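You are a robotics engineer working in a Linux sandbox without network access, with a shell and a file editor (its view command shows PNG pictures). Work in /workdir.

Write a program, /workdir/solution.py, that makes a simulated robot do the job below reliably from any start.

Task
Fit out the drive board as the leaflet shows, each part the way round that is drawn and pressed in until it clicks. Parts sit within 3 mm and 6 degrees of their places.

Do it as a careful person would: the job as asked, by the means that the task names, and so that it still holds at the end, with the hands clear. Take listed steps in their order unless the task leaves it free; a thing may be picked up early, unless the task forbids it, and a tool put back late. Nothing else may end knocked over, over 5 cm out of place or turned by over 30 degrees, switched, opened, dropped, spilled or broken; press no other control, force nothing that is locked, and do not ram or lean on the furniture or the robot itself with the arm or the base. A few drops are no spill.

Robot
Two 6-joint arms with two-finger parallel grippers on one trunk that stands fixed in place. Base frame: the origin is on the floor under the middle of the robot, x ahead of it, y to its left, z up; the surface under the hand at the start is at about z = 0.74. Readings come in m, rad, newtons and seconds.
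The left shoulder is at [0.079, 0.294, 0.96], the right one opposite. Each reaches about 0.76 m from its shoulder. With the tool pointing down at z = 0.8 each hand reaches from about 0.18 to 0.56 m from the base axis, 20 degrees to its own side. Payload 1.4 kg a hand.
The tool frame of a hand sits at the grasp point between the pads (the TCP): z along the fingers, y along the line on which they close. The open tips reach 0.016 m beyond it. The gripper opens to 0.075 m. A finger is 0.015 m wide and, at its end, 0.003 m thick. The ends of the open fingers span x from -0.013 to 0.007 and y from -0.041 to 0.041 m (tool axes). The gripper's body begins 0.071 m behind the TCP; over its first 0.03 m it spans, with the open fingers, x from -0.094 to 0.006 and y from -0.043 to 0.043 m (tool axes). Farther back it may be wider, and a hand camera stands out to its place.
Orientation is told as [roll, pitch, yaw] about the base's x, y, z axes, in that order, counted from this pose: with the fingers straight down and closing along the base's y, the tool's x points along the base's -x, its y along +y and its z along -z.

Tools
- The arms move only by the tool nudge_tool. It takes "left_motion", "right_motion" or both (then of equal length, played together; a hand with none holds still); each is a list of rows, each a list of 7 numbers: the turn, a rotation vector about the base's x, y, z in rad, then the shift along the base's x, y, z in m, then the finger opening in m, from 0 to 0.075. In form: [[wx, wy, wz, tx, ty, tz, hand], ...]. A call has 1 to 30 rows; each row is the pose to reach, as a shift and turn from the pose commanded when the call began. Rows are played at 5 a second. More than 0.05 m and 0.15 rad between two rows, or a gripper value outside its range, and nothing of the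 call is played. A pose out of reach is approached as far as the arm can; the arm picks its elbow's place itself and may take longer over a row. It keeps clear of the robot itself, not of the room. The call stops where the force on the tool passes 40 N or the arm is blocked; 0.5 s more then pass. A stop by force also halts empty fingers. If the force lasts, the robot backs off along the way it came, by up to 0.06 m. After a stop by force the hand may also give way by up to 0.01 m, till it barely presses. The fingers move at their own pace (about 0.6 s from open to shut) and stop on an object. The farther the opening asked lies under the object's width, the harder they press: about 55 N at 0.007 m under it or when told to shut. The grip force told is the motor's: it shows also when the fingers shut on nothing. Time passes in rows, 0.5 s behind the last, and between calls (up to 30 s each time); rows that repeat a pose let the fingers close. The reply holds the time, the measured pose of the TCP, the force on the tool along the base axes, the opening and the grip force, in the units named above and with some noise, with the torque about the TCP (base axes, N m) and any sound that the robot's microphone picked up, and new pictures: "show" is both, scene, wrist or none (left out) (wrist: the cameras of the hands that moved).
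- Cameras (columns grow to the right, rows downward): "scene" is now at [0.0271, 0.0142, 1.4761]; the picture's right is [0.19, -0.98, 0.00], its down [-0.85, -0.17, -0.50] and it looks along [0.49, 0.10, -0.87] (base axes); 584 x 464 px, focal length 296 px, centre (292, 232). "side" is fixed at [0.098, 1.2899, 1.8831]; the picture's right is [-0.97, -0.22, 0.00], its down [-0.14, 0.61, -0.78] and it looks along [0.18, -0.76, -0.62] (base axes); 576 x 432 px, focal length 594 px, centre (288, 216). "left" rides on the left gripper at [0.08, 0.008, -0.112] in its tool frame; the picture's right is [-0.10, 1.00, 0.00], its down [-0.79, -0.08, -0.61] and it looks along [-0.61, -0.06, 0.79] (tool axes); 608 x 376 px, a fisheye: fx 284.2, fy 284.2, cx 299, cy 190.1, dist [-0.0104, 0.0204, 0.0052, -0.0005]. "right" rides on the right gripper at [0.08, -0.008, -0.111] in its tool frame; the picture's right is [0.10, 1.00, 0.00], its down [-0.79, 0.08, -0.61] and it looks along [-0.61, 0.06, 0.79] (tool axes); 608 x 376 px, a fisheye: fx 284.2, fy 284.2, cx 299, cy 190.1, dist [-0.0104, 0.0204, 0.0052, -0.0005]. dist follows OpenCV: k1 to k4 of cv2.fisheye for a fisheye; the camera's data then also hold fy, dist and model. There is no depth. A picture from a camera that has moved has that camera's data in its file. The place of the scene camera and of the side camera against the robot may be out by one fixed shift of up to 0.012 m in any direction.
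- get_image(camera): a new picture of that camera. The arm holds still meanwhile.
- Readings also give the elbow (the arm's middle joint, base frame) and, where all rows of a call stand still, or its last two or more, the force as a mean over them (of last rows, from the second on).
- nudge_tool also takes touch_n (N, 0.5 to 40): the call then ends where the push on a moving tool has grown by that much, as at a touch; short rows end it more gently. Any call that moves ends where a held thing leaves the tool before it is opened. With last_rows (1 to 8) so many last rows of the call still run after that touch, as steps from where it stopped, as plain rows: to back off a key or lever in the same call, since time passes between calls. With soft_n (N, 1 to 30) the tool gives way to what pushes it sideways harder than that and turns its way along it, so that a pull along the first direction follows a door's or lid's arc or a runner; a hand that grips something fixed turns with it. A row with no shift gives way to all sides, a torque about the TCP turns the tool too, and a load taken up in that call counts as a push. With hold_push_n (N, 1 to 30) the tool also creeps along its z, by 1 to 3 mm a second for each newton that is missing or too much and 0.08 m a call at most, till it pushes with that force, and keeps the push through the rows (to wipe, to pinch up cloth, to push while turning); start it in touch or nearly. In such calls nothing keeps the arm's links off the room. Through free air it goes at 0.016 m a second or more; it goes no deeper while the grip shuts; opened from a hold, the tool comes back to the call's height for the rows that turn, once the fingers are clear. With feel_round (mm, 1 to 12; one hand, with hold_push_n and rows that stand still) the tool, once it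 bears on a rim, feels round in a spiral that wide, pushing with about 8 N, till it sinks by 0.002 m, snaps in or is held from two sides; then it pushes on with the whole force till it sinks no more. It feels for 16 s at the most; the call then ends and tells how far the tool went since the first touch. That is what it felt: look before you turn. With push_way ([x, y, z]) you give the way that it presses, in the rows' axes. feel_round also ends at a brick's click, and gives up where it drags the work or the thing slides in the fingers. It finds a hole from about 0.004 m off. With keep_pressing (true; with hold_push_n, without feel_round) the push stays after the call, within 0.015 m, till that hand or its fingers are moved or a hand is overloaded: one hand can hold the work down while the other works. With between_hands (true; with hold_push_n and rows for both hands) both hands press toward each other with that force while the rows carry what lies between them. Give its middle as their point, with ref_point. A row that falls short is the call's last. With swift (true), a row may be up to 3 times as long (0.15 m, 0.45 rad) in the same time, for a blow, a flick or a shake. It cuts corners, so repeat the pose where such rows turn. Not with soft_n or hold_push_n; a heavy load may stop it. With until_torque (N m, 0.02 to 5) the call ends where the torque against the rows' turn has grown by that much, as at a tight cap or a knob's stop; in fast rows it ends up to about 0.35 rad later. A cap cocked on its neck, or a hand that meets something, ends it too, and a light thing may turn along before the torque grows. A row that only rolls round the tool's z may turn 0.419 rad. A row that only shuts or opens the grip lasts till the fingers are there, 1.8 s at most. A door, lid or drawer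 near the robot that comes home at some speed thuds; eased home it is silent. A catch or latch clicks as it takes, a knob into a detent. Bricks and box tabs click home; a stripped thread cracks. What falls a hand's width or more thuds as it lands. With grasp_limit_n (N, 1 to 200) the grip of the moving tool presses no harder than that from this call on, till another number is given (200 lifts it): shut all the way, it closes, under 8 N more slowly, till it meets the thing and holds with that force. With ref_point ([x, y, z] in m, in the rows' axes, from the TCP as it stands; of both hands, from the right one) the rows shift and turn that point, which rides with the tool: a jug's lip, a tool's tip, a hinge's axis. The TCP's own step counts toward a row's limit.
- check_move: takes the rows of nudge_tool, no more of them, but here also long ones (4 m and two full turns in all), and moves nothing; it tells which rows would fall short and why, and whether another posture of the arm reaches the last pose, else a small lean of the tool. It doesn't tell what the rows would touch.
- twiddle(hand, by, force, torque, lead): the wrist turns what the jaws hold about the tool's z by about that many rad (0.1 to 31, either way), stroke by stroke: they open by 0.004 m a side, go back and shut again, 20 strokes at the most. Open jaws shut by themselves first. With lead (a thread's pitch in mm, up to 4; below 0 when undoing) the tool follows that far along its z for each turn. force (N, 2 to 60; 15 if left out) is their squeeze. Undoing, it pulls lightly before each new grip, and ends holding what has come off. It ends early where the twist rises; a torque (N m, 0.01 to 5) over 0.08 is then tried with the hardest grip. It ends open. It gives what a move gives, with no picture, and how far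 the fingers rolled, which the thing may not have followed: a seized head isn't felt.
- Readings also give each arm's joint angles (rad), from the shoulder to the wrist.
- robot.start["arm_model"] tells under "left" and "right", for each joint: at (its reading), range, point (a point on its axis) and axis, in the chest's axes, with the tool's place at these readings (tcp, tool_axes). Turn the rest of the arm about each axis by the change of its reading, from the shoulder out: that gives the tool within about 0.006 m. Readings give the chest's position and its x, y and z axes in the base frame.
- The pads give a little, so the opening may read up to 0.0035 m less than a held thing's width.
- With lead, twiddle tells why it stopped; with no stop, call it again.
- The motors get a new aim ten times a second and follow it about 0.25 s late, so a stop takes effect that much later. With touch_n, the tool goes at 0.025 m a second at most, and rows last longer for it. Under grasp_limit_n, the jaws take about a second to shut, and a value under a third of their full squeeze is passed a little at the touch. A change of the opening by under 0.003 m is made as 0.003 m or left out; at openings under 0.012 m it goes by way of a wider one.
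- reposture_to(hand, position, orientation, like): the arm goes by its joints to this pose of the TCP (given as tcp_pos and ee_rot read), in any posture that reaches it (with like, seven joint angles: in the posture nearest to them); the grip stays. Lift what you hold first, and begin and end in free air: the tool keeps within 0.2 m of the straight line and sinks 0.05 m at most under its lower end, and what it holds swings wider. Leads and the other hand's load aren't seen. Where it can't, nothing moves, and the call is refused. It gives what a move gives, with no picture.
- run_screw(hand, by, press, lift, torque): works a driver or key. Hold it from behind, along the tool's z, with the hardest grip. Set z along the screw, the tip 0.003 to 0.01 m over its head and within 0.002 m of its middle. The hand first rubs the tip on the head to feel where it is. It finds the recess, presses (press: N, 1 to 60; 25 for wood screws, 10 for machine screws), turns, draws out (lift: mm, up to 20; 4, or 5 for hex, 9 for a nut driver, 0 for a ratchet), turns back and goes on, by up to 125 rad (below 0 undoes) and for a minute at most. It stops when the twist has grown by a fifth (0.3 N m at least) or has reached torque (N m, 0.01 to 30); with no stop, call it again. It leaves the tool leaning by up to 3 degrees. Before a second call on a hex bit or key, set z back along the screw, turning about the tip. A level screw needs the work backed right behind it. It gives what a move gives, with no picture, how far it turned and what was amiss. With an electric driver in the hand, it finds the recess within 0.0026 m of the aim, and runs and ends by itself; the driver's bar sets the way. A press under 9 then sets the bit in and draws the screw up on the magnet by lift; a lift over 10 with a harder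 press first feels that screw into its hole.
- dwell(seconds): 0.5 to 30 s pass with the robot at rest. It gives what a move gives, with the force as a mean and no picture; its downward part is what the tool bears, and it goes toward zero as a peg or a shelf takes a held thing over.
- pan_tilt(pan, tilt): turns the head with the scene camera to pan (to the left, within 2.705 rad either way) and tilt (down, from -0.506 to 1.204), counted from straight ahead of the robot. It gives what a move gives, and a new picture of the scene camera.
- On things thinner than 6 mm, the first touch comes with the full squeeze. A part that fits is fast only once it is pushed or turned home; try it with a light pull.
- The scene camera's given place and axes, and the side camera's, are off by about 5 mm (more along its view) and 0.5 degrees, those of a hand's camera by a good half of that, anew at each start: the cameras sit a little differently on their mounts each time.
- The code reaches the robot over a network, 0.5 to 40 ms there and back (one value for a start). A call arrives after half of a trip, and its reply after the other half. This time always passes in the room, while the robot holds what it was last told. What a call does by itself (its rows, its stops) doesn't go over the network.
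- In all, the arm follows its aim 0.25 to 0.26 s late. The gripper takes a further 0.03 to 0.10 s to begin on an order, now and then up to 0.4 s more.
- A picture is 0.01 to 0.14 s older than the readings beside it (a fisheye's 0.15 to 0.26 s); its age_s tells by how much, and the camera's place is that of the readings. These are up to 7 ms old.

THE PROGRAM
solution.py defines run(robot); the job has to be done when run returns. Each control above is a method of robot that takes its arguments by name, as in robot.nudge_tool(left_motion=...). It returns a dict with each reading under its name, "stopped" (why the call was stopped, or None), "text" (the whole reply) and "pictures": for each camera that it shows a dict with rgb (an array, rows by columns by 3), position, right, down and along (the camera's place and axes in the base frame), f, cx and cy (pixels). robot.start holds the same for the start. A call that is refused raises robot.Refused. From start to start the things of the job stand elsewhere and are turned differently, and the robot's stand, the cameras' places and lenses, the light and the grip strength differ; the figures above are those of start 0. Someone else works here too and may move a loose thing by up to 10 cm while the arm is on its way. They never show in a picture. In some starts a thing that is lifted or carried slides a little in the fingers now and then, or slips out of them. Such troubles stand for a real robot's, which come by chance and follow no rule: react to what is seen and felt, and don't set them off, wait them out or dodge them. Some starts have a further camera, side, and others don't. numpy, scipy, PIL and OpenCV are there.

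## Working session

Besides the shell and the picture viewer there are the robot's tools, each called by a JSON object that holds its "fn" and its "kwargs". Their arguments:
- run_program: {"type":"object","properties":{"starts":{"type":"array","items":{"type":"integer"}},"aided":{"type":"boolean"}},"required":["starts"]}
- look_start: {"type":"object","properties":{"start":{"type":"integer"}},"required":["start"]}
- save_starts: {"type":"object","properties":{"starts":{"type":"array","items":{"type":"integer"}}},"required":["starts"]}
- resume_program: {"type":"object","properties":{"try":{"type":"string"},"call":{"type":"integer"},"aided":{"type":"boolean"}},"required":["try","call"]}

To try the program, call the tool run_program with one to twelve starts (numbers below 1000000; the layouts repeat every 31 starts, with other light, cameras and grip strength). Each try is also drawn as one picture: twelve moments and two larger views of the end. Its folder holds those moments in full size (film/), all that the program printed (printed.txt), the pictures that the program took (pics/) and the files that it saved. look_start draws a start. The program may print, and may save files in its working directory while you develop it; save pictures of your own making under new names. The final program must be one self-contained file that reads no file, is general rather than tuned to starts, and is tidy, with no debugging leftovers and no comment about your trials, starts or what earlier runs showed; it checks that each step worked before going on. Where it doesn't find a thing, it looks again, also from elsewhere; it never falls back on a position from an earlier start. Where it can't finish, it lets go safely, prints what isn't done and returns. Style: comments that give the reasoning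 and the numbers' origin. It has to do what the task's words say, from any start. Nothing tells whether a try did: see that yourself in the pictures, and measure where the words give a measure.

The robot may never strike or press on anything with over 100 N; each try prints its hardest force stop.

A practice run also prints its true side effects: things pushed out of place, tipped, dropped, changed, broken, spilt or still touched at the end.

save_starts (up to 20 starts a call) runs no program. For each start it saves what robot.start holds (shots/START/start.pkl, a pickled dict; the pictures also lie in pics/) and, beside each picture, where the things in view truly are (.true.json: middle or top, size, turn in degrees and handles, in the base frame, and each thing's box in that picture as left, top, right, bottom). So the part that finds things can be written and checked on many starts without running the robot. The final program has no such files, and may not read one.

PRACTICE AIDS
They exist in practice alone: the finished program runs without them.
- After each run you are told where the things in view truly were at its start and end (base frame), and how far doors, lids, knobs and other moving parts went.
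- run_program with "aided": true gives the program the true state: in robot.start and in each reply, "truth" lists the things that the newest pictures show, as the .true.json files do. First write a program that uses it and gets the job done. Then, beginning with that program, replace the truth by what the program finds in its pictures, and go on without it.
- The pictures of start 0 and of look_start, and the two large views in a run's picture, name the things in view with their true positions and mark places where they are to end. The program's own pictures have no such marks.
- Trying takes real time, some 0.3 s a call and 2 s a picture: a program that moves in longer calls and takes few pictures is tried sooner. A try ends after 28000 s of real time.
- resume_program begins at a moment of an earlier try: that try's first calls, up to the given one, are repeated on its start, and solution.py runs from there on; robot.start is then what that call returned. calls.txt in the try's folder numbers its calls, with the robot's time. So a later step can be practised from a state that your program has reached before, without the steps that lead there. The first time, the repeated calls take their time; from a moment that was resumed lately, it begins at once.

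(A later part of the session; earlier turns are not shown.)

```bash
cd /workdir && wc -l src/*.py && cat src/e_arm.py src/f_plan.py
```

```text
    89 src/a_geometry.py
    99 src/b_shapes.py
   157 src/c_models.py
   260 src/d_vision.py
   286 src/e_arm.py
   472 src/f_plan.py
   319 src/g_bench.py
   122 src/h_travel.py
   460 src/i_job.py
    11 src/j_run.py
  2275 total
# ---------------------------------------------------------------- the arms
# Lengths and joint ranges are those of robot.start["arm_model"]. Joints are counted here as: swing of the arm's
# plane, shoulder, elbow, wrist pitch, wrist yaw and roll.

SIDES = dict(left=1, right=-1)
DOWN = np.diag([-1.0, 1.0, -1.0])
UPPER_ARM, FOREARM, FOREARM_BEND = 0.264, np.hypot(0.245, 0.06), np.arctan2(0.06, 0.245)
LINKS = np.array([(0, 0, 0), (0.02, 0, 0), (0, 0, UPPER_ARM), (0.245, 0, 0.06), (0, 0, -0.074), (0, 0, 0)])
AXES = np.array([EZ, EY, EY, EY, EX, EZ])
ZEROS = np.array([0, 0, np.pi / 2, np.pi / 2, 0, 0])
WRIST_TO_TOOL = pose(DOWN, (-0.044, 0, -0.1663))
LOWEST = np.array([-2.58, -1.535, FOREARM_BEND, -1.535, -1.535, -2.059])
HIGHEST = np.array([2.58, 2.059, 3.054, 1.535, 1.535, 2.059])
# Rough masses (kg) and their places in each link. They only give the pattern of the sag, whose size is fitted.
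MASSES = np.array([0, 1.24, 0.85, 0.46, 0.35, 0.6])
MASS_PLACES = np.array([(0, 0, 0), (0, 0, 0.13), (0.12, 0, 0.055), (0.02, 0, -0.05), (0, 0, -0.03), (0, 0, -0.085)])
# Torque per angle (N m / rad) by which a joint is held off its aim, from the readings while pressing on the board.
JOINT_STIFFNESS = np.array([370, 370, 370, 12, 12, 12])
# With the elbow straighter than this (rad), millimetres of reach are big turns of the joints, and the arm bounces.
LEAST_BEND = 0.14
WIDEST = 0.075


def shoulder(side):
    return np.array([0.06, 0.3 * side, 0.96])


def aimed(heading, lean):
    """The tool's axes with the fingers leaning from straight down toward the heading, camera underneath."""
    return turn(EZ * heading) @ turn(-EY * lean) @ DOWN


def attitudes(headings, leans, rolls=(0,)):
    """The same for all pairings of some angles (degrees), and rolled about the fingers."""
    return np.array([aimed(h * DEG, a * DEG) @ turn(EZ * r * DEG) for h, a, r in itertools.product(headings, leans, rolls)])


def outward(side, point):
    """The turn that points the base's x from a shoulder toward a point."""
    x, y, _ = point - shoulder(side)
    return turn(EZ * np.arctan2(y, x))


def link_frames(side, q):
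    frames = [pose(p=shoulder(side))]
    for link, axis, angle in zip(LINKS, AXES, q - ZEROS):
        frames.append(frames[-1] @ pose(turn(axis * angle), link))
    return np.array(frames[1:] + [frames[-1] @ WRIST_TO_TOOL])


def joints_for(side, T):
    """Joint angles for a tool pose or a stack of them. Beyond its reach the elbow comes out straight."""
    wrist = T @ inverse(WRIST_TO_TOOL)
    x, y, z = np.moveaxis(wrist[..., :3, 3] - shoulder(side), -1, 0)
    swing = np.arctan2(y, x)
    c, s = np.cos(swing)[..., None], np.sin(swing)[..., None]
    out, across = c * wrist[..., 0, :] + s * wrist[..., 1, :], c * wrist[..., 1, :] - s * wrist[..., 0, :]
    pitch = np.arctan2(out[..., 2], wrist[..., 2, 2])
    r, z = np.hypot(x, y) - 0.02 + 0.074 * np.sin(pitch), z + 0.074 * np.cos(pitch)
    bend = np.arccos(np.clip((r * r + z * z - UPPER_ARM ** 2 - FOREARM ** 2) / (2 * UPPER_ARM * FOREARM), -1, 1))
    lift = np.arctan2(r, z) - np.arctan2(FOREARM * np.sin(bend), UPPER_ARM + FOREARM * np.cos(bend))
    elbow = bend + FOREARM_BEND
    return np.stack([swing, lift, elbow, pitch + np.pi - lift - elbow,
                     np.arcsin(np.clip(-across[..., 2], -1, 1)), np.arctan2(across[..., 0], across[..., 1])], -1)


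def slack(q, bend=0.3):
    """How far (rad) a posture is from the nearest joint stop. The elbow counts from a bend short of straight."""
    return np.minimum(q - LOWEST - [0, 0, bend, 0, 0, 0], HIGHEST - q).min(-1)


class Errors:
    """How one arm's true tool pose differs from its readings, learnt from its camera's views of the board.

    Each joint has an offset, a sag under its load, play that the load takes up, and a scale error. The arm's foot may
    be shifted, and the tool a little shifted and turned on the wrist.
    """

    USUAL = np.r_[np.zeros(6), 0, 0.0005, 0.0005, 0.0045, 0.0125, 0, np.zeros(21)]
    SPREAD = np.r_[0.02, 0.02, 0.02, 0.04, 0.04, 0.04, 1e-6, 0.001, 0.001, 0.004, 0.006, 0.006, np.full(6, 0.003),
                   np.full(6, 0.003), 0.008, 0.008, 0.003, np.full(3, 0.005), np.full(3, 0.0007)]
    # What the model leaves unexplained, from one posture to the next.
    SCATTER = np.diag(np.r_[np.full(3, 0.15 * DEG), np.full(3, 0.5 * MM)] ** 2)

    def __init__(self, side):
        self.side, self.values, self.sights = side, self.USUAL.copy(), []
        self.covariance = np.diag(self.SPREAD ** 2)

    def posture(self, reading):
        """The joint angles of a reading, and what each of a joint's four errors is multiplied with there."""
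        q = joints_for(self.side, reading)
        frames = link_frames(self.side, q)[:6]
        places = np.array([carry(F, p) for F, p in zip(frames, MASS_PLACES)])
        loads = np.array([np.cross(-9.81 * MASSES[j:] @ (places[j:] - F[:3, 3]), EZ) @ F[:3, :3] @ AXES[j]
                          for j, F in enumerate(frames)])
        return q, np.array([np.ones(6), loads, np.tanh(loads / 0.1), q - [0, 0.7, 1.6, 0.3, 0, 0]])

    def predict(self, q, factors):
        """The true tool pose, and its twist for a change of each value."""
        frames = link_frames(self.side, q + (self.values[:24].reshape(4, 6) * factors).sum(0))
        T = frames[6] @ pose(turn(self.values[27:30]), self.values[30:])
        axes = np.einsum("jab,jb->ja", frames[:6, :3, :3], AXES)
        by_joint = np.c_[axes, np.cross(axes, T[:3, 3] - frames[:6, :3, 3])].T
        slopes = np.hstack([by_joint * f for f in factors] + [np.eye(6)[:, 3:], np.kron(np.eye(2), T[:3, :3])])
        return shifted(T, self.values[24:27]), slopes

    def true(self, reading):
        return self.predict(*self.posture(reading))[0]

    def doubt(self, reading):
        slopes = self.predict(*self.posture(reading))[1]
        return slopes @ self.covariance @ slopes.T + self.SCATTER

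    def joints_for(self, tools):
        """Roughly what the joints read at a true pose, or at a stack of them."""
        return joints_for(self.side, pose(p=-self.values[24:27]) @ tools) - self.values[:6]

    def reading_for(self, T):
        reading = link_frames(self.side, self.joints_for(T))[6]
        for _ in range(3):
            reading = twisted(reading, twist_between(self.true(reading), T))
        return reading

    def learn(self, reading, T, covariance):
        """Take in one more measured tool pose and fit the values again; sights that don't agree count less."""
        self.sights.append((*self.posture(reading), T, np.linalg.inv(covariance + self.SCATTER)))
        for attempt in range(3):
            normal, pull = np.diag(self.SPREAD ** -2.0), (self.USUAL - self.values) / self.SPREAD ** 2
            for q, factors, seen, weight in self.sights:
                predicted, slopes = self.predict(q, factors)
                miss = twist_between(predicted, seen)
                weight = weight / (1 + (attempt > 0) * miss @ weight @ miss / 25)
                normal, pull = normal + slopes.T @ weight @ slopes, pull + slopes.T @ weight @ miss
            self.covariance = np.linalg.inv(normal)
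            self.values = self.values + self.covariance @ pull


class Trouble(Exception):
    """A step didn't go as planned; the caller looks again and tries anew."""


def between(A, B, step=0.04):
    """Poses from A to B in steps that a row may take."""
    twist = twist_between(A, B)
    count = int(max(np.linalg.norm(twist[3:]) / step, np.linalg.norm(twist[:3]) / (3 * step))) + 1
    return [twisted(A, twist * (k + 1) / count) for k in range(count)]


class Arm:
    """One arm. Poses that come in and go out are true ones; readings stay inside."""

    def __init__(self, robot, name):
        self.robot, self.name, self.side = robot, name, SIDES[name]
        self.errors, self.other = Errors(self.side), None
        self.jaws, self.gain, self.clicked, self.hindered = WIDEST, None, False, False
        self.local = np.zeros(6)  # what the newest picture adds to the learnt errors; good near this posture only
        # The thing in the jaws, the tool's pose in that thing's frame, the width held, and the planned hold's number.
        self.load = self.hold = self.width = self.meant = None
        self.take(robot.start)
        self.aim = self.reading  # the reading that the present command would lead to in free air
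        self.mount = inverse(self.reading) @ View(robot.start["pictures"][name]).told

    def take(self, reply):
        self.reply = reply
        R = Rotation.from_euler("xyz", reply[self.name + "_ee_rot"]).as_matrix() @ DOWN
        self.reading = pose(R, reply[self.name + "_tcp_pos"])
        self.opening = reply[self.name + "_width"]

    @property
    def T(self):
        return twisted(self.errors.true(self.reading), self.local)

    @property
    def load_pose(self):
        return self.T @ inverse(self.hold)

    @property
    def has_lost_load(self):
        return self.load is not None and self.opening < self.width - 4 * MM

    def check_load(self):
        if self.has_lost_load:
            raise Trouble(f"the {self.load.kind.name} has slipped out of the {self.name} hand")

    def reading_for(self, T):
        return self.errors.reading_for(twisted(T, -self.local))

    def ease(self, tools, bend=0.3):
        """The slack of the posture for each of some true poses. The joints' stops are at their readings."""
        return slack(self.errors.joints_for(tools), bend)

    def eased(self, T):
        """A pose for the held part: T, or at the very edge of the reach T tilted toward the arm by up to 4 degrees."""
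        tilted = (turned(T, -tilt * DEG * outward(self.side, T[:3, 3])[:, 1], T[:3, 3]) for tilt in range(5))
        return next((P for P in tilted if self.ease(P @ self.hold, 1.5 * LEAST_BEND) > 0), T)

    def play(self, aims, jaws=None, **options):
        self.jaws = self.jaws if jaws is None else float(np.clip(jaws, 0, WIDEST))
        rows = [[*map(float, twist_between(self.aim, T)), self.jaws] for T in aims]
        reply = self.robot.nudge_tool(**{self.name + "_motion": rows}, **options)
        self.take(reply)
        self.other.take(reply)
        self.clicked |= "snap" in str(reply.get("heard"))
        # A row that the arm can't reach ends the call, and only the reply's text tells so.
        short = re.search(r"out of reach.*?row (\d+)", reply["text"])
        self.hindered |= bool(short)
        self.aim = self.reading if reply["stopped"] else [self.aim, *aims][int(short[1]) - 1 if short else -1]

    def wait(self, rows=1, jaws=None, **options):
        self.play([self.aim] * rows, jaws, **options)

    def follow(self, readings, jaws=None):
        """Go through poses in free air. Counting the rows from the last reading takes out the arm's droop."""
        while len(readings):
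            self.aim = self.reading
            readings = between(self.aim, readings[0], 0.045) + readings[1:]
            angles = np.array([gap(self.aim, T)[1] for T in readings[:30]])
            count = (np.cumsum(angles > 1.6) == 0).sum()
            self.play(readings[:count], jaws)
            self.check_load()
            distance, angle = gap(self.reading, readings[count - 1])
            if self.reply["stopped"] or distance > 0.025 or angle > 0.12:
                raise Trouble(f"the {self.name} arm fell short of its way")
            readings = readings[count:]

    def go(self, T, step, within=0.01):
        """A straight move in free air. Corrections go 0.7 of the way only, as joints that break loose overshoot."""
        target = self.reading_for(T)
        if slack(joints_for(self.side, target), LEAST_BEND) < min(slack(joints_for(self.side, self.reading), LEAST_BEND), 0) - 0.005:
            raise Trouble(f"the {self.name} arm can't reach so far")
        self.follow(between(self.reading, target, step))
        for _ in range(3):
            distance, angle = gap(self.reading, target)
            if distance > within or angle > 12 * within:
                self.follow([twisted(self.reading, 0.7 * twist_between(self.reading, target))])

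    def back_off(self, way, step=0.015):
        """A straight move out of a contact, where the arm may lag behind its command."""
        self.play(between(self.aim, shifted(self.reading, way), step))

    def bearing(self, reading, point, force):
        """The aim at which the arm, held at that reading, pushes straight down through a point of the tool's frame.

        The wrist is thirty times softer than the big joints, so an aim straight below would wind it up and tilt the
        part. Each joint is instead aimed ahead by its share of the load.
        """
        q = joints_for(self.side, reading)
        frames = link_frames(self.side, q)[:6]
        levers = np.cross(np.einsum("jab,jb->ja", frames[:, :3, :3], AXES), carry(reading, point) - frames[:, :3, 3])
        return link_frames(self.side, q - force * levers[:, 2] / JOINT_STIFFNESS)[6]

    def press(self, home, point, forces, rocks):
        """Push toward a pose, harder step by step and then rocking by some turns, till something clicks; then ease off."""
        home, force = self.reading_for(home), 0
        for most, rock in [(most, np.zeros(3)) for most in forces] + [(forces[-1], rock) for rock in rocks]:
            here = shifted(home, EZ * (self.reading[2, 3] - 2 * MM - home[2, 3]))
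            here = turned(here, rock, carry(here, point))
            ramp = [self.bearing(here, point, f) for f in np.arange(most, force - 1, -3)[::-1]]
            self.play(between(self.aim, ramp[0], 0.01) + ramp[1:] + ramp[-1:] * 2)
            force = most
            if self.clicked or self.hindered or self.reply["stopped"]:
                break
        rest = home if self.clicked else shifted(home, EZ * max(self.reading[2, 3] + 3 * MM - home[2, 3], 0))
        self.play(between(self.aim, rest, 0.015))

    def picture(self):
        """A view from the hand's camera. One row of rest first, as the picture is 0.26 s older than the readings."""
        self.wait(show="wrist")
        self.check_load()
        view = View(self.reply["pictures"][self.name], gain=self.gain)
        view.reading, view.opening = self.reading, self.opening
        self.place(view)
        return view

    def place(self, view):
        view.T = twisted(self.errors.true(view.reading), self.local) @ self.mount
        view.hand = seen_hand(inverse(self.mount), view.opening)

    def fit_mount(self, views):
        """The camera sits a few millimetres off its given place. Its own open fingers show where."""
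        for view in views:
            view.T, view.hand = self.mount, []
        fingers = both_fingers(views[0].opening)
        self.mount = inverse(fit_edges(views, fingers, np.eye(4), stiffness(0.05, 3), (), (12, 6, 3)).T) @ self.mount
< truncated lines 297-550 >
...))]
        for number, (rest, tip) in enumerate(self.kind.rests):
            usable = np.flatnonzero(self.holds.clears_bench[:, number])
            if tip < 20 * DEG or not len(usable) or not self.spots:
                continue
            rest = shifted(rest, -carry(rest, self.kind.middle) * [1, 1, 0])
            lying = np.array([pose(turn(EZ * a), spot) @ rest for spot in self.spots for a in np.arange(0, 360, 30) * DEG])
            tools, widths = (lying[:, None] @ self.holds.T[usable]).reshape(-1, 4, 4), np.tile(self.holds.width[usable], len(lying))
            cost = np.full((len(lying), *self.cost.shape), np.inf)
            for k, arm in enumerate(self.arms):
                cost[:, k, usable] = pose_costs(arm, self.relief, tools, widths).reshape(len(lying), -1) + 0.1 / tip
            stages.append(lying)
            costs.append(cost)
        costs, staged = np.concatenate(costs), np.inf
        for _ in range(3):
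            onward = (costs + np.minimum(np.minimum(self.seated, self.passed), staged)).min((1, 2), initial=30) + REGRASP
            staged = (costs + onward[:, None, None]).min(0, initial=np.inf) + self.cost
        return np.concatenate(stages), onward, staged

    def pick(self, T, aside):
        """The best way to take the part at pose T; with aside, only to put it down again."""
        holds = self.holds
        here = np.array([pose_costs(arm, self.relief, T @ holds.T, holds.width) for arm in self.arms])
        total = here + (np.inf if aside else self.seated)
        if here.min() < np.inf and not aside and total.min() > PASSING + 1:
            total = np.minimum(total, here + self.passed)
        if here.min() < np.inf and total.min() > REGRASP + self.seated.min() + 1.5:
            total = np.minimum(total, here + self.staging[2])
        k, number = np.unravel_index(total.argmin(), total.shape)
        best = Pick(total.min(), self.arms[k], number, holds.T[number], holds.width[number])
        if best.cost > REGRASP + self.seated.min() + 5 and self.kind is not CARD:
            return min([best] + [self.askew(T, a * DEG) for a in (12, -12, 24, -24, 36, -36)], key=lambda pick: pick.cost)
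        return best

    def askew(self, T, angle):
        """Where the hand can't get square to a part, it takes it askew, which is good enough to move it on the bench."""
        tools = turned(T, EZ * angle, carry(T, self.kind.middle)) @ self.holds.T
        points = carry(T, surface_points(self.kind.shape.solids, 5))
        lowest = carry_all(tools, TIP * [1, 0, 1])[..., 2].min(1)
        across = np.abs(np.einsum("hpa,ha->hp", points - tools[:, None, :3, 3], tools[:, :3, 1]))
        spans = np.ceil(np.where(points[:, 2] > lowest[:, None] - MM, across, 0).max(1) / (1.5 * MM)) * 3 * MM
        total = np.array([pose_costs(arm, self.relief, tools, spans) for arm in self.arms]) + self.staging[2]
        total[:, (spans > WIDEST - 0.01) | (np.abs(tools[:, 2, 1]) > 0.2)] = np.inf
        k, number = np.unravel_index(total.argmin(), total.shape)
        return Pick(total.min() + 1.5 + 4 * abs(angle), self.arms[k], number, inverse(T) @ tools[number], spans[number])

    def seat_pose(self, arm):
        """The cost of plugging in the part as the arm truly holds it, and the part's pose when it is home."""
        costs = self.seat_costs(arm, arm.hold[None], arm.width)[:, 0] + self.holds.seating[arm.meant]
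        return costs.min() + self.dislike[self.arms.index(arm), arm.meant], self.goals[costs.argmin()]

    def takers(self, arm):
        """Holds with which the other hand could take the part and plug it in, each with its cost, the best first."""
        costs = self.holds.passing_costs(arm.hold, arm.width) + self.seated[self.arms.index(arm.other), self.holds.takers]
        return [(costs[k], self.holds.takers[k]) for k in np.argsort(costs)[:8] if costs[k] < np.inf]

    def stage_pose(self, arm):
        """The cost of going on by way of the bench, and where to set the part down."""
        stages, onward, _ = self.staging
        # If the part sits so that the fingers would touch down first, it is let go from a little higher.
        for drop in (0, 0.003, 0.007):
            costs = pose_costs(arm, self.relief, pose(p=EZ * (drop + MM)) @ stages @ arm.hold, arm.width) + onward
            if costs.min(initial=np.inf) < 30:
                return costs.min() + drop / 0.005, shifted(stages[costs.argmin()], EZ * drop)
        # With no resting pose for this hold, it is let go just over the bench from an upright hand and topples.
        points = np.vstack([carry(inverse(arm.hold), self.kind.shape.corners), *hand_points(arm.width)])
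        axes = attitudes(range(-90, 91, 30), (0,))
        tools = poses(axes[:, None], np.reshape(self.spots, (-1, 3)) + EZ * (points[:, 2].max() + 2.5 * MM))
        costs = pose_costs(arm, self.relief, tools, arm.width) + 3 * REGRASP
        return (costs.min(), tools[costs.argmin()] @ inverse(arm.hold)) if len(costs) else (np.inf, None)


def meeting_pose(giver, hold, relief):
    """Where to hold a part so that the other hand can take it with that hold: low, at ease, the arms well apart."""
    turns = Rotation.random(4000, random_state=0).as_matrix()
    turns = turns[((turns @ giver.hold[:3, 2])[:, 2] < 0) & ((turns @ hold[:3, 2])[:, 2] < 0)]
    places = np.array(list(itertools.product((0.3, 0.36, 0.42), (-0.07, 0, 0.07), BENCH + np.array([0.11, 0.15, 0.2]))))
    meetings = poses(turns[:, None], places - (turns @ giver.load.kind.middle)[:, None])
    hands = [(giver, giver.hold), (giver.other, hold)]
    cost = 6 * meetings[:, 2, 3] + 3 * meetings[:, 0, 3]
    for arm, H in hands:
        ease = np.minimum(arm.ease(meetings @ H), arm.ease(meetings @ H @ STANDOFF))
        cost += np.where(ease > 0.1, 3 * np.exp(-np.maximum(ease, 0) / 0.25), np.inf) + arm.side * (meetings @ H)[:, 1, 2]
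    hand = np.vstack(hand_points(0.045))
    for k in np.argsort(cost)[:300]:
        T = meetings[k]
        if cost[k] < np.inf and all(is_free(relief, arm, T @ H @ back, hand) for arm, H in hands for back in (np.eye(4), STANDOFF)):
            if cdist(*(arm_points(arm.side, joints_for(arm.side, T @ H)) for arm, H in hands)).min() > 0.195:
                return T
    return None


# ---------------------------------------------------------------- sliding a part that no grasp can reach

# Shut fingers reach 0.06 m farther than a grasp, since they may lean far over with the camera rolled to the side.
STROKING = attitudes(range(-50, 51, 10), (20, 30, 38, 44, 48, 50, 52, 54, 57, 60, 64), (0, 45, -45, 60, -60, 75, -75, 90, -90, 105, -105))
GRASPING = attitudes((-20, 0, 20), range(0, 46, 9))
STROKE_CELL, RUN_UP = 0.008, 6  # the step of a stroke (m), and how many steps before a part a push may begin
DRAWING = 5  # the force (N) on the top of a part that is drawn along
# Only the rubber pads grip a top. Where the fingers lean far over, they touch with their smooth backs or edges.
ON_PADS = -STROKING[:, 2, 2] - np.abs(STROKING[:, 2, 0]) - 0.25 * np.abs(STROKING[:, 2, 1]) > 0.12
SHUT_TIPS = np.vstack([surface_points(FINGERS[side].solids[:2], 5) for side in (1, -1)])
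SHUT_REST = np.vstack([surface_points(FINGERS[side].solids[2:], 9) for side in (1, -1)] + [BODY])


def lowest_tips(axes):
    """For each attitude, the point of the shut finger tips (in the tool's frame) that touches down first."""
    corners = np.array([(x, y, 16) for x in (7, -7) for y in (3, -3)]) * MM
    weight = np.exp(-(corners @ axes[:, 2].T).T / (0.3 * MM))
    return weight @ corners / weight.sum(1, keepdims=True)


def tips_at(axes, points):
    """Tool poses that put the shut tips on each of the points, in each attitude."""
    return poses(axes[:, None], points - np.einsum("nab,nb->na", axes, lowest_tips(axes))[:, None])


def stroke_costs(arm, relief, axes, points):
    """The cost of having the tips on each point (columns) in each attitude (rows).

    At a price the elbow may be nearly straight, and the fingers may graze an edge.
    """
    tools = tips_at(axes, points)
    ease = arm.ease(tools) + 0.13
    cost, which = np.full(len(tools), np.inf), np.flatnonzero(ease > 0)
    tips, rest = (carry_all(tools[which], points) for points in (SHUT_TIPS, SHUT_REST))
    bare, ample = (np.minimum(relief.room(tips, margin), relief.room(rest, 2 * margin) - margin * MM) for margin in (0, 3))
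    tightness = np.exp(-np.clip(bare, -2 * MM, 1) / (3 * MM)) + 2 * np.exp(-np.maximum(ample, 0) / (4 * MM))
    cost[which] = np.where(bare > -1.5 * MM, 2 * np.exp(-ease[which] / 0.15) + tightness, np.inf)
    return cost.reshape(len(axes), -1)


def ways_out(arms, thing, relief):
    """On a grid about a part: the cost of sliding it from each cell to where it can be grasped, and each cell's toll."""
    centre, top = carry(thing.T, thing.kind.weight_centre), carry(thing.T, thing.kind.shape.corners)[:, 2].max()
    steps = np.arange(-30, 31) * STROKE_CELL
    cells = np.stack(np.broadcast_arrays(centre[0] + steps[:, None], centre[1] + steps[None], BENCH + MM), -1)
    # The part may rub along the board where it has to, but the way leads through the open where there is room.
    rubbing, narrow = (relief.room(cells[..., None, :], margin) < 0 for margin in (16, 26))
    rubbing[29:32, 29:32] = False
    open_cells = np.nonzero(~rubbing & (cells[..., 0] > 0.25))
    distance, toll = np.full((2, *rubbing.shape), np.inf)
    for arm in arms:
        axes, at = outward(arm.side, centre) @ GRASPING, cells[open_cells] + EZ * max(1.5 * MM, top - BENCH - 0.019)
        tools = tips_at(axes, at)
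        tools[:, :2, 3] += 3 * MM * tools[:, :2, 2]
        graspable = pose_costs(arm, relief, tools, round(2 * thing.kind.radius, 3)).reshape(len(axes), -1).min(0) < 1.4
        distance[open_cells] = np.where(graspable, 0, distance[open_cells])
        toll[open_cells] = np.where(np.linalg.norm((at - shoulder(arm.side))[:, :2], axis=1) < 0.745, 1 + narrow[open_cells], toll[open_cells])
    # Where it lies no grasp was found, whatever this rough test says.
    distance[np.hypot(steps[:, None], steps[None]) < 0.025] = np.inf
    for _ in range(90):
        distance = np.minimum(distance, toll + minimum_filter(distance, footprint=[[0, 1, 0], [1, 1, 1], [0, 1, 0]]))
        distance = np.minimum(distance, 1.41 * toll + minimum_filter(distance, 3))
    return distance, toll


class Stroke:
    """A straight way of the shut tips in one attitude, the force (N) they bear down with, and the part's place and shift."""

    def __init__(self, cost, arm=None, axes=None, way=None, force=0, origin=None, shift=None):
        self.cost, self.arm, self.axes, self.way, self.force = cost, arm, axes, way, force
        self.origin, self.shift = origin, shift


def contacts(arm, thing, relief, own, failed):
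    """Where the tips could move a part, the best first: cost, point, force (N) and the attitudes that suit.

    They draw it along by its top, or push it with no force from above, as low as can be and just past its middle.
    Attitudes within 25 degrees of one that has failed here are left out.
    """
    centre, top = carry(thing.T, thing.kind.weight_centre), own.heights.max()
    level, towards = thing.T[:3, np.argsort(np.abs(thing.T[2, :3]))[:2]], outward(arm.side, centre)
    found = [(z / 0.01, np.r_[centre[:2], BENCH + z] + 3 * MM * towards[:, 0], 0) for z in (0.005, 0.011, 0.017) if BENCH + z < top - 0.007]
    for offset in np.array(list(itertools.product((0, -7, 7, -10.5, 10.5), repeat=2))) * MM:
        point = np.r_[(centre + level @ offset)[:2], top]
        if all(own.room(point[None] + level @ step, 0) < 2 * MM for step in 2.5 * MM * np.vstack([np.eye(2), -np.eye(2)])):
            # The leaning tips give way by about 2 mm toward the shoulder.
            found.append((np.linalg.norm(offset) / 0.005 + (top - BENCH) / 0.008, point + 2 * MM * towards[:, 0], DRAWING))
    rated, axes = [], towards @ STROKING
    for price, point, force in found:
        costs = stroke_costs(arm, relief, axes, point[None])[:, 0] + np.where(ON_PADS | (not force), 0, np.inf)
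        for stroke in failed:
            costs[are_alike(axes, stroke.axes, 25) & (stroke.arm is arm and stroke.force == force)] = np.inf
        order = np.argsort(costs)[:40]
        rated.append((price + 2 * costs.min(), price, point, force, axes[order[costs[order] < np.inf]]))
    return [contact for cost, *contact in sorted(rated, key=lambda contact: contact[0]) if cost < np.inf]


def plan_stroke(arms, thing, relief, earlier):
    """The best stroke for bringing a part toward a place where a hand can grasp it."""
    corners, own = carry(thing.T, thing.kind.shape.corners), Relief([(thing.kind.shape, thing.T)])
    height = corners[:, 2].max() - BENCH
    distance, toll = ways_out(arms, thing, relief)
    best, failed = Stroke(np.inf), [stroke for stroke in earlier if np.linalg.norm(stroke.origin - thing.middle) < 0.01]
    for arm in arms:
        options = contacts(arm, thing, relief, own, failed)
        for heading in [turn(EZ * angle * DEG)[:, 0] for angle in range(0, 360, 15)]:
            index = tuple(np.round(30 + np.arange(18)[:, None] * heading[:2]).astype(int).T)
            left = distance[index] + 0.4 * np.cumsum(toll[index])
            # Drawn by its top, a part tips over unless its leading edge is about as far ahead as it is tall.
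            draws = [option for option in options if option[2] and ((corners - option[1]) @ heading).max() > 0.8 * height]
            for price, point, force, axes in draws[:3] + [option for option in options if not option[2]]:
                # A pushed part turns off the tips after some 60 mm, and a tall one may roll over under them.
                most = 8 if not force else 5 if height > 0.017 else 17
                ends = [end for end in range(3, most + 1) if left[end] < min(left[0], best.cost - price)]
                if not ends:
                    continue
                way = point + STROKE_CELL * np.arange(0 if force else -RUN_UP, ends[-1] + 1)[:, None] * heading
                costs, firsts = stroke_costs(arm, relief, axes, way), np.zeros(len(axes), int)
                if not force:
                    # The tips come down at the last place before the part that is clear of it.
                    clear = own.room(carry_all(tips_at(axes, way[:RUN_UP]), SHUT_TIPS), 3).reshape(len(axes), -1) > 2 * MM
                    firsts = np.where(clear, np.arange(RUN_UP), 0).max(1)
                    costs[~clear.any(1)] = np.inf
                for k, end in itertools.product(range(len(axes)), ends):
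                    span = slice(firsts[k], firsts[k] + end + 1 + (not force))
                    cost = costs[k, span].max() + costs[k, span].mean() + left[end] + price
                    if cost < best.cost:
                        best = Stroke(cost, arm, axes[k], way[span], force, thing.middle, end * STROKE_CELL * heading)
    return best
```

```bash
cd /workdir && sed -n 1,268p src/f_plan.py
```

```text
# ---------------------------------------------------------------- room for the hand


def surface_points(solids, spacing):
    """Points about that far apart (mm) on the edges and faces of convex solids."""
    points = []
    for s in solids:
        for a, b, c in s.points[ConvexHull(s.points).simplices]:
            n = int(max(np.linalg.norm(b - a), np.linalg.norm(c - a)) / (0.3 * spacing * MM)) + 1
            u, v = np.array([(i, j) for i in range(n + 1) for j in range(n + 1 - i)]).T[..., None] / n
            points.append(a + u * (b - a) + v * (c - a))
    points = np.vstack([s.points for s in solids] + points)
    corners = sum(len(s.points) for s in solids)
    spread = np.unique(np.round(points / (spacing * MM)), axis=0, return_index=True)[1]
    return points[np.union1d(np.arange(corners), spread)]


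# The hand's outline as the other hand's camera shows it from the side, and as the robot's description gives it.
TIP_RINGS = [(16, 3, 7, -7), (4.5, 5, 7, -13), (-14, 8.5, 7, -33.5)]
ROOT_RINGS = [(-14, 8.5, 7, -33.5), (-32.5, 16, 7, -53.5), (-39.5, 19, 7, -63.5)], [(-40, 19, 7, -64), (-46, 23, 7, -94), (-62, 24, 7, -94)]
FINGERS = {side: Shape([s for rings in (TIP_RINGS, *ROOT_RINGS) for s in finger_solids(side, rings)], 100) for side in (1, -1)}
PALM = Shape([box((-94, 7), 86, (-101, -62), "finger"), box((-72, -16), 56, (-190, -101), "finger"),
              box((-16, 70), 10, (-130, -118), "finger"), box((67, 95), 40, (-126, -98), "finger")], 100)
TIP, ROOT = surface_points(FINGERS[1].solids[:2], 6), surface_points(FINGERS[1].solids[2:], 16)
BODY = surface_points(PALM.solids, 18)


def whole_hand(T, opening):
    return [(FINGERS[side], T @ pose(p=EY * side * opening / 2)) for side in (1, -1)] + [(PALM, T)]


@functools.lru_cache(64)
def hand_points(opening):
    """Points on the finger tips, and on the rest of the hand, in the tool's frame."""
    def pair(points):
        points = points + EY * opening / 2
        return np.vstack([points, points * [1, -1, 1]])
    return pair(TIP), np.vstack([pair(ROOT), BODY])


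class Relief:
    """The height of everything on the bench, on a 1 mm grid. What is above it can be reached from straight above."""

    CORNER, SIZE = np.array([-0.1, -0.9]), (1200, 1800)

    def __init__(self, scene, ground=BENCH):
        self.heights, self.grown = np.full(self.SIZE, BENCH, np.float32), {}
        solids = [carry(T, s.points) for shape, T in scene for s in shape.solids]
        for points in sorted(solids, key=lambda p: p[:, 2].max()):
            outline = cv2.convexHull(np.int32(np.round((points[:, 1::-1] - self.CORNER[::-1]) / MM)))
            cv2.fillConvexPoly(self.heights, outline, float(points[:, 2].max()))
        np.maximum(self.heights, ground, out=self.heights)

    def room(self, points, margin):
        """How high the lowest of the points (last but one axis) is over anything within the margin (mm) beside it."""
        cell = max(margin // 6, 1)
        if margin not in self.grown:
            coarse = cv2.dilate(self.heights, np.ones((cell, cell)), anchor=(0, 0))[::cell, ::cell]
            disc = cv2.getStructuringElement(cv2.MORPH_ELLIPSE, (2 * (margin // cell) + 1,) * 2)
            self.grown[margin] = cv2.dilate(coarse, disc)
        i, j = (np.clip(((points[..., k] - self.CORNER[k]) / MM + 0.5).astype(int), 0, self.SIZE[k] - 1) for k in (0, 1))
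        return (points[..., 2] - self.grown[margin][i // cell, j // cell]).min(-1, initial=1)

    def free_spots(self, region, count):
        """Places on the bare bench within a region (rows of its corners) that are farthest from anything else."""
        inside = np.zeros(self.SIZE, np.uint8)
        cv2.fillConvexPoly(inside, np.int32((region[:, 1::-1] - self.CORNER[::-1]) / MM), 1)
        room = cv2.distanceTransform(np.uint8(self.heights < BENCH + MM), cv2.DIST_L2, 5) * inside
        spots = []
        while len(spots) < count and room.max() > 30:
            i, j = np.unravel_index(room.argmax(), room.shape)
            spots.append(np.r_[self.CORNER + np.array([i, j]) * MM, BENCH])
            cv2.circle(room, (int(j), int(i)), 70, 0, -1)
        return spots


def arm_points(side, q):
    """Middles of balls, 50 mm in radius, that cover the forearm and the wrist's motors."""
    frames = link_frames(side, q)
    forearm = [frames[2, :3, 3] + f * (frames[3, :3, 3] - frames[2, :3, 3]) for f in (0.4, 0.6, 0.8, 1)]
    return np.array(forearm + [frames[4, :3, 3], carry(frames[4], (0.04, 0, 0))])


# ---------------------------------------------------------------- ways to hold a part


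def box_clearance(solid, places, points):
    """For each place, how far some points about it stay from a box."""
    low, high = solid.points.min(0), solid.points.max(0)
    apart = np.abs(np.float32(places - (low + high) / 2).T[..., None] + np.float32(points).T[:, None])
    return (apart - np.float32(high - low)[:, None, None] / 2).max(0).min(1)


def finger_section(z):
    """A finger's thickness and the x of its back (mm) at a height z (mm) of the tool's frame."""
    rings = np.array(TIP_RINGS + ROOT_RINGS[0][1:] + ROOT_RINGS[1])[::-1]
    return np.interp(z, rings[:, 0], rings[:, 1]), np.interp(z, rings[:, 0], rings[:, 3])


def hand_clearance(points, opening):
    """Roughly how far (m) the nearest of some points (last but one axis, in the tool's frame) is from the hand."""
    x, y, z = np.moveaxis(points / MM, -1, 0)
    thick, back = finger_section(z)
    out = np.abs(y) - opening / 2 / MM
    finger = np.maximum.reduce([x - 7, 0.75 * (back - x), -out, out - thick, z - 16])
    body = np.maximum.reduce([x - 7, -94 - x, np.abs(y) - 43, z + 62])
    camera = np.maximum.reduce([x - 95, -x, np.abs(y) - 25, z + 98])
    return np.minimum.reduce([finger, body, camera]).min(-1) * MM


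class Holds:
    """The ways to hold one kind of part: tool poses in the part's frame, with the width and a cost for each.

    The jaws close on two faces of a block, and the tool may lean any way about that axis. For each lean the pads are
    laid as far over the faces as the bench, in each resting pose, the socket, or room for a second hand allow.
    """

    def __init__(self, kind):
        depth = max(seat.depth for seat in SEATS if seat.kind is kind)
        floors = np.array([T[2] for T, _ in kind.rests])
        # The card's slot may be at the very edge of the reach, where each degree of lean counts.
        found, leans = [], np.arange(-180, 180, 3 if kind is CARD else 6) * DEG
        for (block, axis, plugging), sign, lean in itertools.product(kind.grips, (1, -1), leans):
            low, high = block.points.min(0), block.points.max(0)
            closing, face = np.eye(3)[axis], np.delete(np.eye(3), axis, 0)
            way = np.array([np.sin(lean), -np.cos(lean)]) @ face
            R = np.c_[np.cross(sign * closing, way), sign * closing, way]
            middle, width, size = (low + high) / 2, (high - low)[axis], face @ (high - low)

            def grid(reach, step):
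                spans = [np.arange(-(r // step), r // step + 0.5) * step for r in reach]
                return middle + np.stack(np.meshgrid(*spans), -1).reshape(-1, 2) @ face

            places, samples = grid(size / 2 + 8 * MM, 1.5 * MM) - 9 * MM * way, grid(size / 2 - 0.3 * MM, 2.3 * MM)
            x, _, z = np.moveaxis(np.float32(samples @ R / MM) - np.float32(places @ R / MM)[:, None], -1, 0)
            covered = (z < 16) & (z > -6) & (x < 7) & (x > np.minimum(-7 - 0.52 * (16 - z), 1.1 * z - 18))
            area = covered.sum(1) * 2.3 ** 2
            places, covered, area = places[area > 30], covered[area > 30], area[area > 30]
            pads = covered @ samples / covered.sum(1)[:, None]
            # A push goes straight through pads that lie over the block's middle; beside it, it would turn the part.
            cost = 60 / np.minimum(area, 200) + 0.04 * np.abs((pads - middle) @ face[0]) / MM + (plugging is None)
            tips, rest = (points @ R.T for points in hand_points(width + 2 * MM))
            for solid in kind.shape.solids:
                if np.abs(solid.points[:, axis] - middle[axis]).max() > width / 2 + 0.1 * MM:
                    cost += np.array([np.inf, 0.5, 0])[np.digitize(box_clearance(solid, places, tips), (1.5 * MM, 4 * MM))]
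            room = np.minimum((tips @ floors[:, :3].T).min(0), (rest @ floors[:, :3].T).min(0) - 3 * MM)
            room = places @ floors[:, :3].T + floors[:, 3] + room
            lowest = places[:, 2] + tips[:, 2].min()
            wishes = [[column] for column in room.T]
            if plugging is not None:
                wishes += [[column, lowest - depth - MM] for column in room.T] + [[lowest - depth - MM]]
                wishes += [[column, low[2] + 9 * MM - pads[:, 2]] for column in room.T] + [[lowest - high[2] + 15 * MM]]
            chosen = set()
            for wish, need in itertools.product(wishes, (1.5 * MM, 4.5 * MM)):
                fitting = np.where(np.min(wish, 0) > need, cost, np.inf)
                if len(fitting) and fitting.min() < np.inf:
                    chosen.add(fitting.argmin())
            # A leaning hand bends under the push and sees the socket at a flat angle.
            seating = np.inf if plugging is None or way[2] > -0.57 else plugging + 8 * (1 + way[2])
            found += [(pose(R, places[k]), width, cost[k], seating, room[k] > MM) for k in chosen]
        self.T, self.width, self.cost, self.seating, self.clears_bench = (np.array(column) for column in zip(*found))
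        self.takers = np.flatnonzero((self.seating < 1.7) & (self.cost < 0.8))

    def passing_costs(self, giver, width, need=2 * MM):
        """The cost of taking the part with each of the takers' holds, while another hand holds it like this.

        The robot doesn't let its hands come together if they point much the same way.
        """
        relative = inverse(giver) @ self.T[self.takers]
        clearance = np.where(relative[:, 2, 2] < np.cos(75 * DEG), np.inf, -1)
        for taken in np.unique(self.width[self.takers]):
            which = np.flatnonzero(self.width[self.takers] == taken)
            for own, other in ((width, taken + PASSING_PLAY), (width, taken), (width + PASSING_PLAY, taken)):
                for points in hand_points(other)[:1 + (other > taken)]:
                    which = which[clearance[which] > need]
                    clearance[which] = np.minimum(clearance[which], hand_clearance(carry_all(relative[which], points), own))
        return np.where(clearance > need, PASSING + 2 * np.exp(-np.abs(clearance) / (2.5 * MM)), np.inf)

    def passing(self):
        costs = np.full((len(self.T), len(self.takers)), np.inf)
        for k in np.flatnonzero(self.clears_bench.any(1) & (self.seating > 1.7) & (self.cost < 1)):
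            costs[k] = self.passing_costs(self.T[k], self.width[k])
        return costs


@functools.cache
def holds_of(kind):
    """All fuses have one shape."""
    return holds_of(BLUE) if kind in (GREEN, YELLOW) else Holds(kind)


# ---------------------------------------------------------------- choosing arm, hold and regrasps

HOVER = 0.04  # the hand comes straight down, and goes straight up, over this height
STANDOFF = pose(p=-0.07 * EZ)  # from here a hand comes up to the other one, and to here it draws back
PASSING_PLAY = 0.011  # by this much the jaws stand open while a part goes from hand to hand
# The cost of setting a part down once, and of passing it to the other hand, against 1 for a tight or stretched grasp.
REGRASP, PASSING = 2.5, 1.8


def pose_costs(arm, relief, tools, widths):
    """The cost of each tool pose: 0 at ease, more near a joint's stop or other things, infinite where it can't be."""
    ease = np.minimum(arm.ease(tools), arm.ease(pose(p=0.6 * HOVER * EZ) @ tools))
    cost = np.where(ease > 0.02, 1.5 * np.exp(-np.maximum(ease, 0) / 0.1), np.inf)
    widths = np.broadcast_to(widths, len(tools))
    for width in np.unique(widths):
        for play, tip_margin, margin, height, price in ((7, 2, 6, 3.5 * MM, np.inf), (14, 4, 14, 8 * MM, 0.7)):
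            which = np.flatnonzero((widths == width) & (cost < np.inf))
            tips, rest = (carry_all(tools[which], points) for points in hand_points(width + play * MM))
            cost[which[(relief.room(tips, tip_margin) < MM) | (relief.room(rest, margin) < height)]] += price
    return cost


class Pick:
    """A way to take a part: the hold's number, the tool's pose in the part's frame and the width that the jaws span."""

    def __init__(self, cost, arm, number, hold, span):
        self.cost, self.arm, self.number, self.hold, self.span = cost, arm, number, hold, span


class Plan:
    """The cheapest ways to bring a part to its seat: straight, through the other hand, or by way of the bench.

    A part that lies on its side is taken from above and passed to the other hand, which takes it by its head.
    Costs are tables by arm and hold.
    """

    def __init__(self, arms, seat, board, relief, spots, dislike):
        self.arms, self.seat, self.kind, self.relief, self.holds = arms, seat, seat.kind, relief, holds_of(seat.kind)
        self.goals = [board @ seat.T, board @ seat.T @ HALF_TURN][:1 + seat.kind.either_way]
        self.spots, self.dislike, self.cost = spots, dislike, self.holds.cost + dislike
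        seating = [self.seat_costs(arm, self.holds.T, self.holds.width).min(0) for arm in arms]
        self.seated = np.array(seating) + self.holds.seating + self.cost

    def seat_costs(self, arm, holds, widths):
        """The cost of each hold (columns) at each goal (rows).

        The finger tips have to stay above the socket's rim, and the arm needs reach to spare in case the part slips.
        """
        on_rim = carry_all(holds, TIP * [1, 0, 1])[..., 2].min(1) < self.seat.depth + MM
        costs = [pose_costs(arm, self.relief, goal @ holds, widths) + np.maximum(-4 * arm.ease(goal @ holds, 0.6), 0) for goal in self.goals]
        return np.where(on_rim, np.inf, costs)

    def passed(self):
        return (self.holds.passing + self.seated[::-1, None, self.holds.takers]).min(2, initial=np.inf) + self.cost

    def staging(self):
        """Resting poses on free spots, the cost of going on from each, and that of going there with each hold."""
        stages, costs = [np.zeros((0, 4, 4))], [np.zeros((0, *self.cost.shape))]
        for number, (rest, tip) in enumerate(self.kind.rests):
            usable = np.flatnonzero(self.holds.clears_bench[:, number])
            if tip < 20 * DEG or not len(usable) or not self.spots:
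                continue
            rest = shifted(rest, -carry(rest, self.kind.middle) * [1, 1, 0])
            lying = np.array([pose(turn(EZ * a), spot) @ rest for spot in self.spots for a in np.arange(0, 360, 30) * DEG])
            tools, widths = (lying[:, None] @ self.holds.T[usable]).reshape(-1, 4, 4), np.tile(self.holds.width[usable], len(lying))
            cost = np.full((len(lying), *self.cost.shape), np.inf)
            for k, arm in enumerate(self.arms):
                cost[:, k, usable] = pose_costs(arm, self.relief, tools, widths).reshape(len(lying), -1) + 0.1 / tip
            stages.append(lying)
            costs.append(cost)
        costs, staged = np.concatenate(costs), np.inf
        for _ in range(3):
            onward = (costs + np.minimum(np.minimum(self.seated, self.passed), staged)).min((1, 2), initial=30) + REGRASP
            staged = (costs + onward[:, None, None]).min(0, initial=np.inf) + self.cost
```

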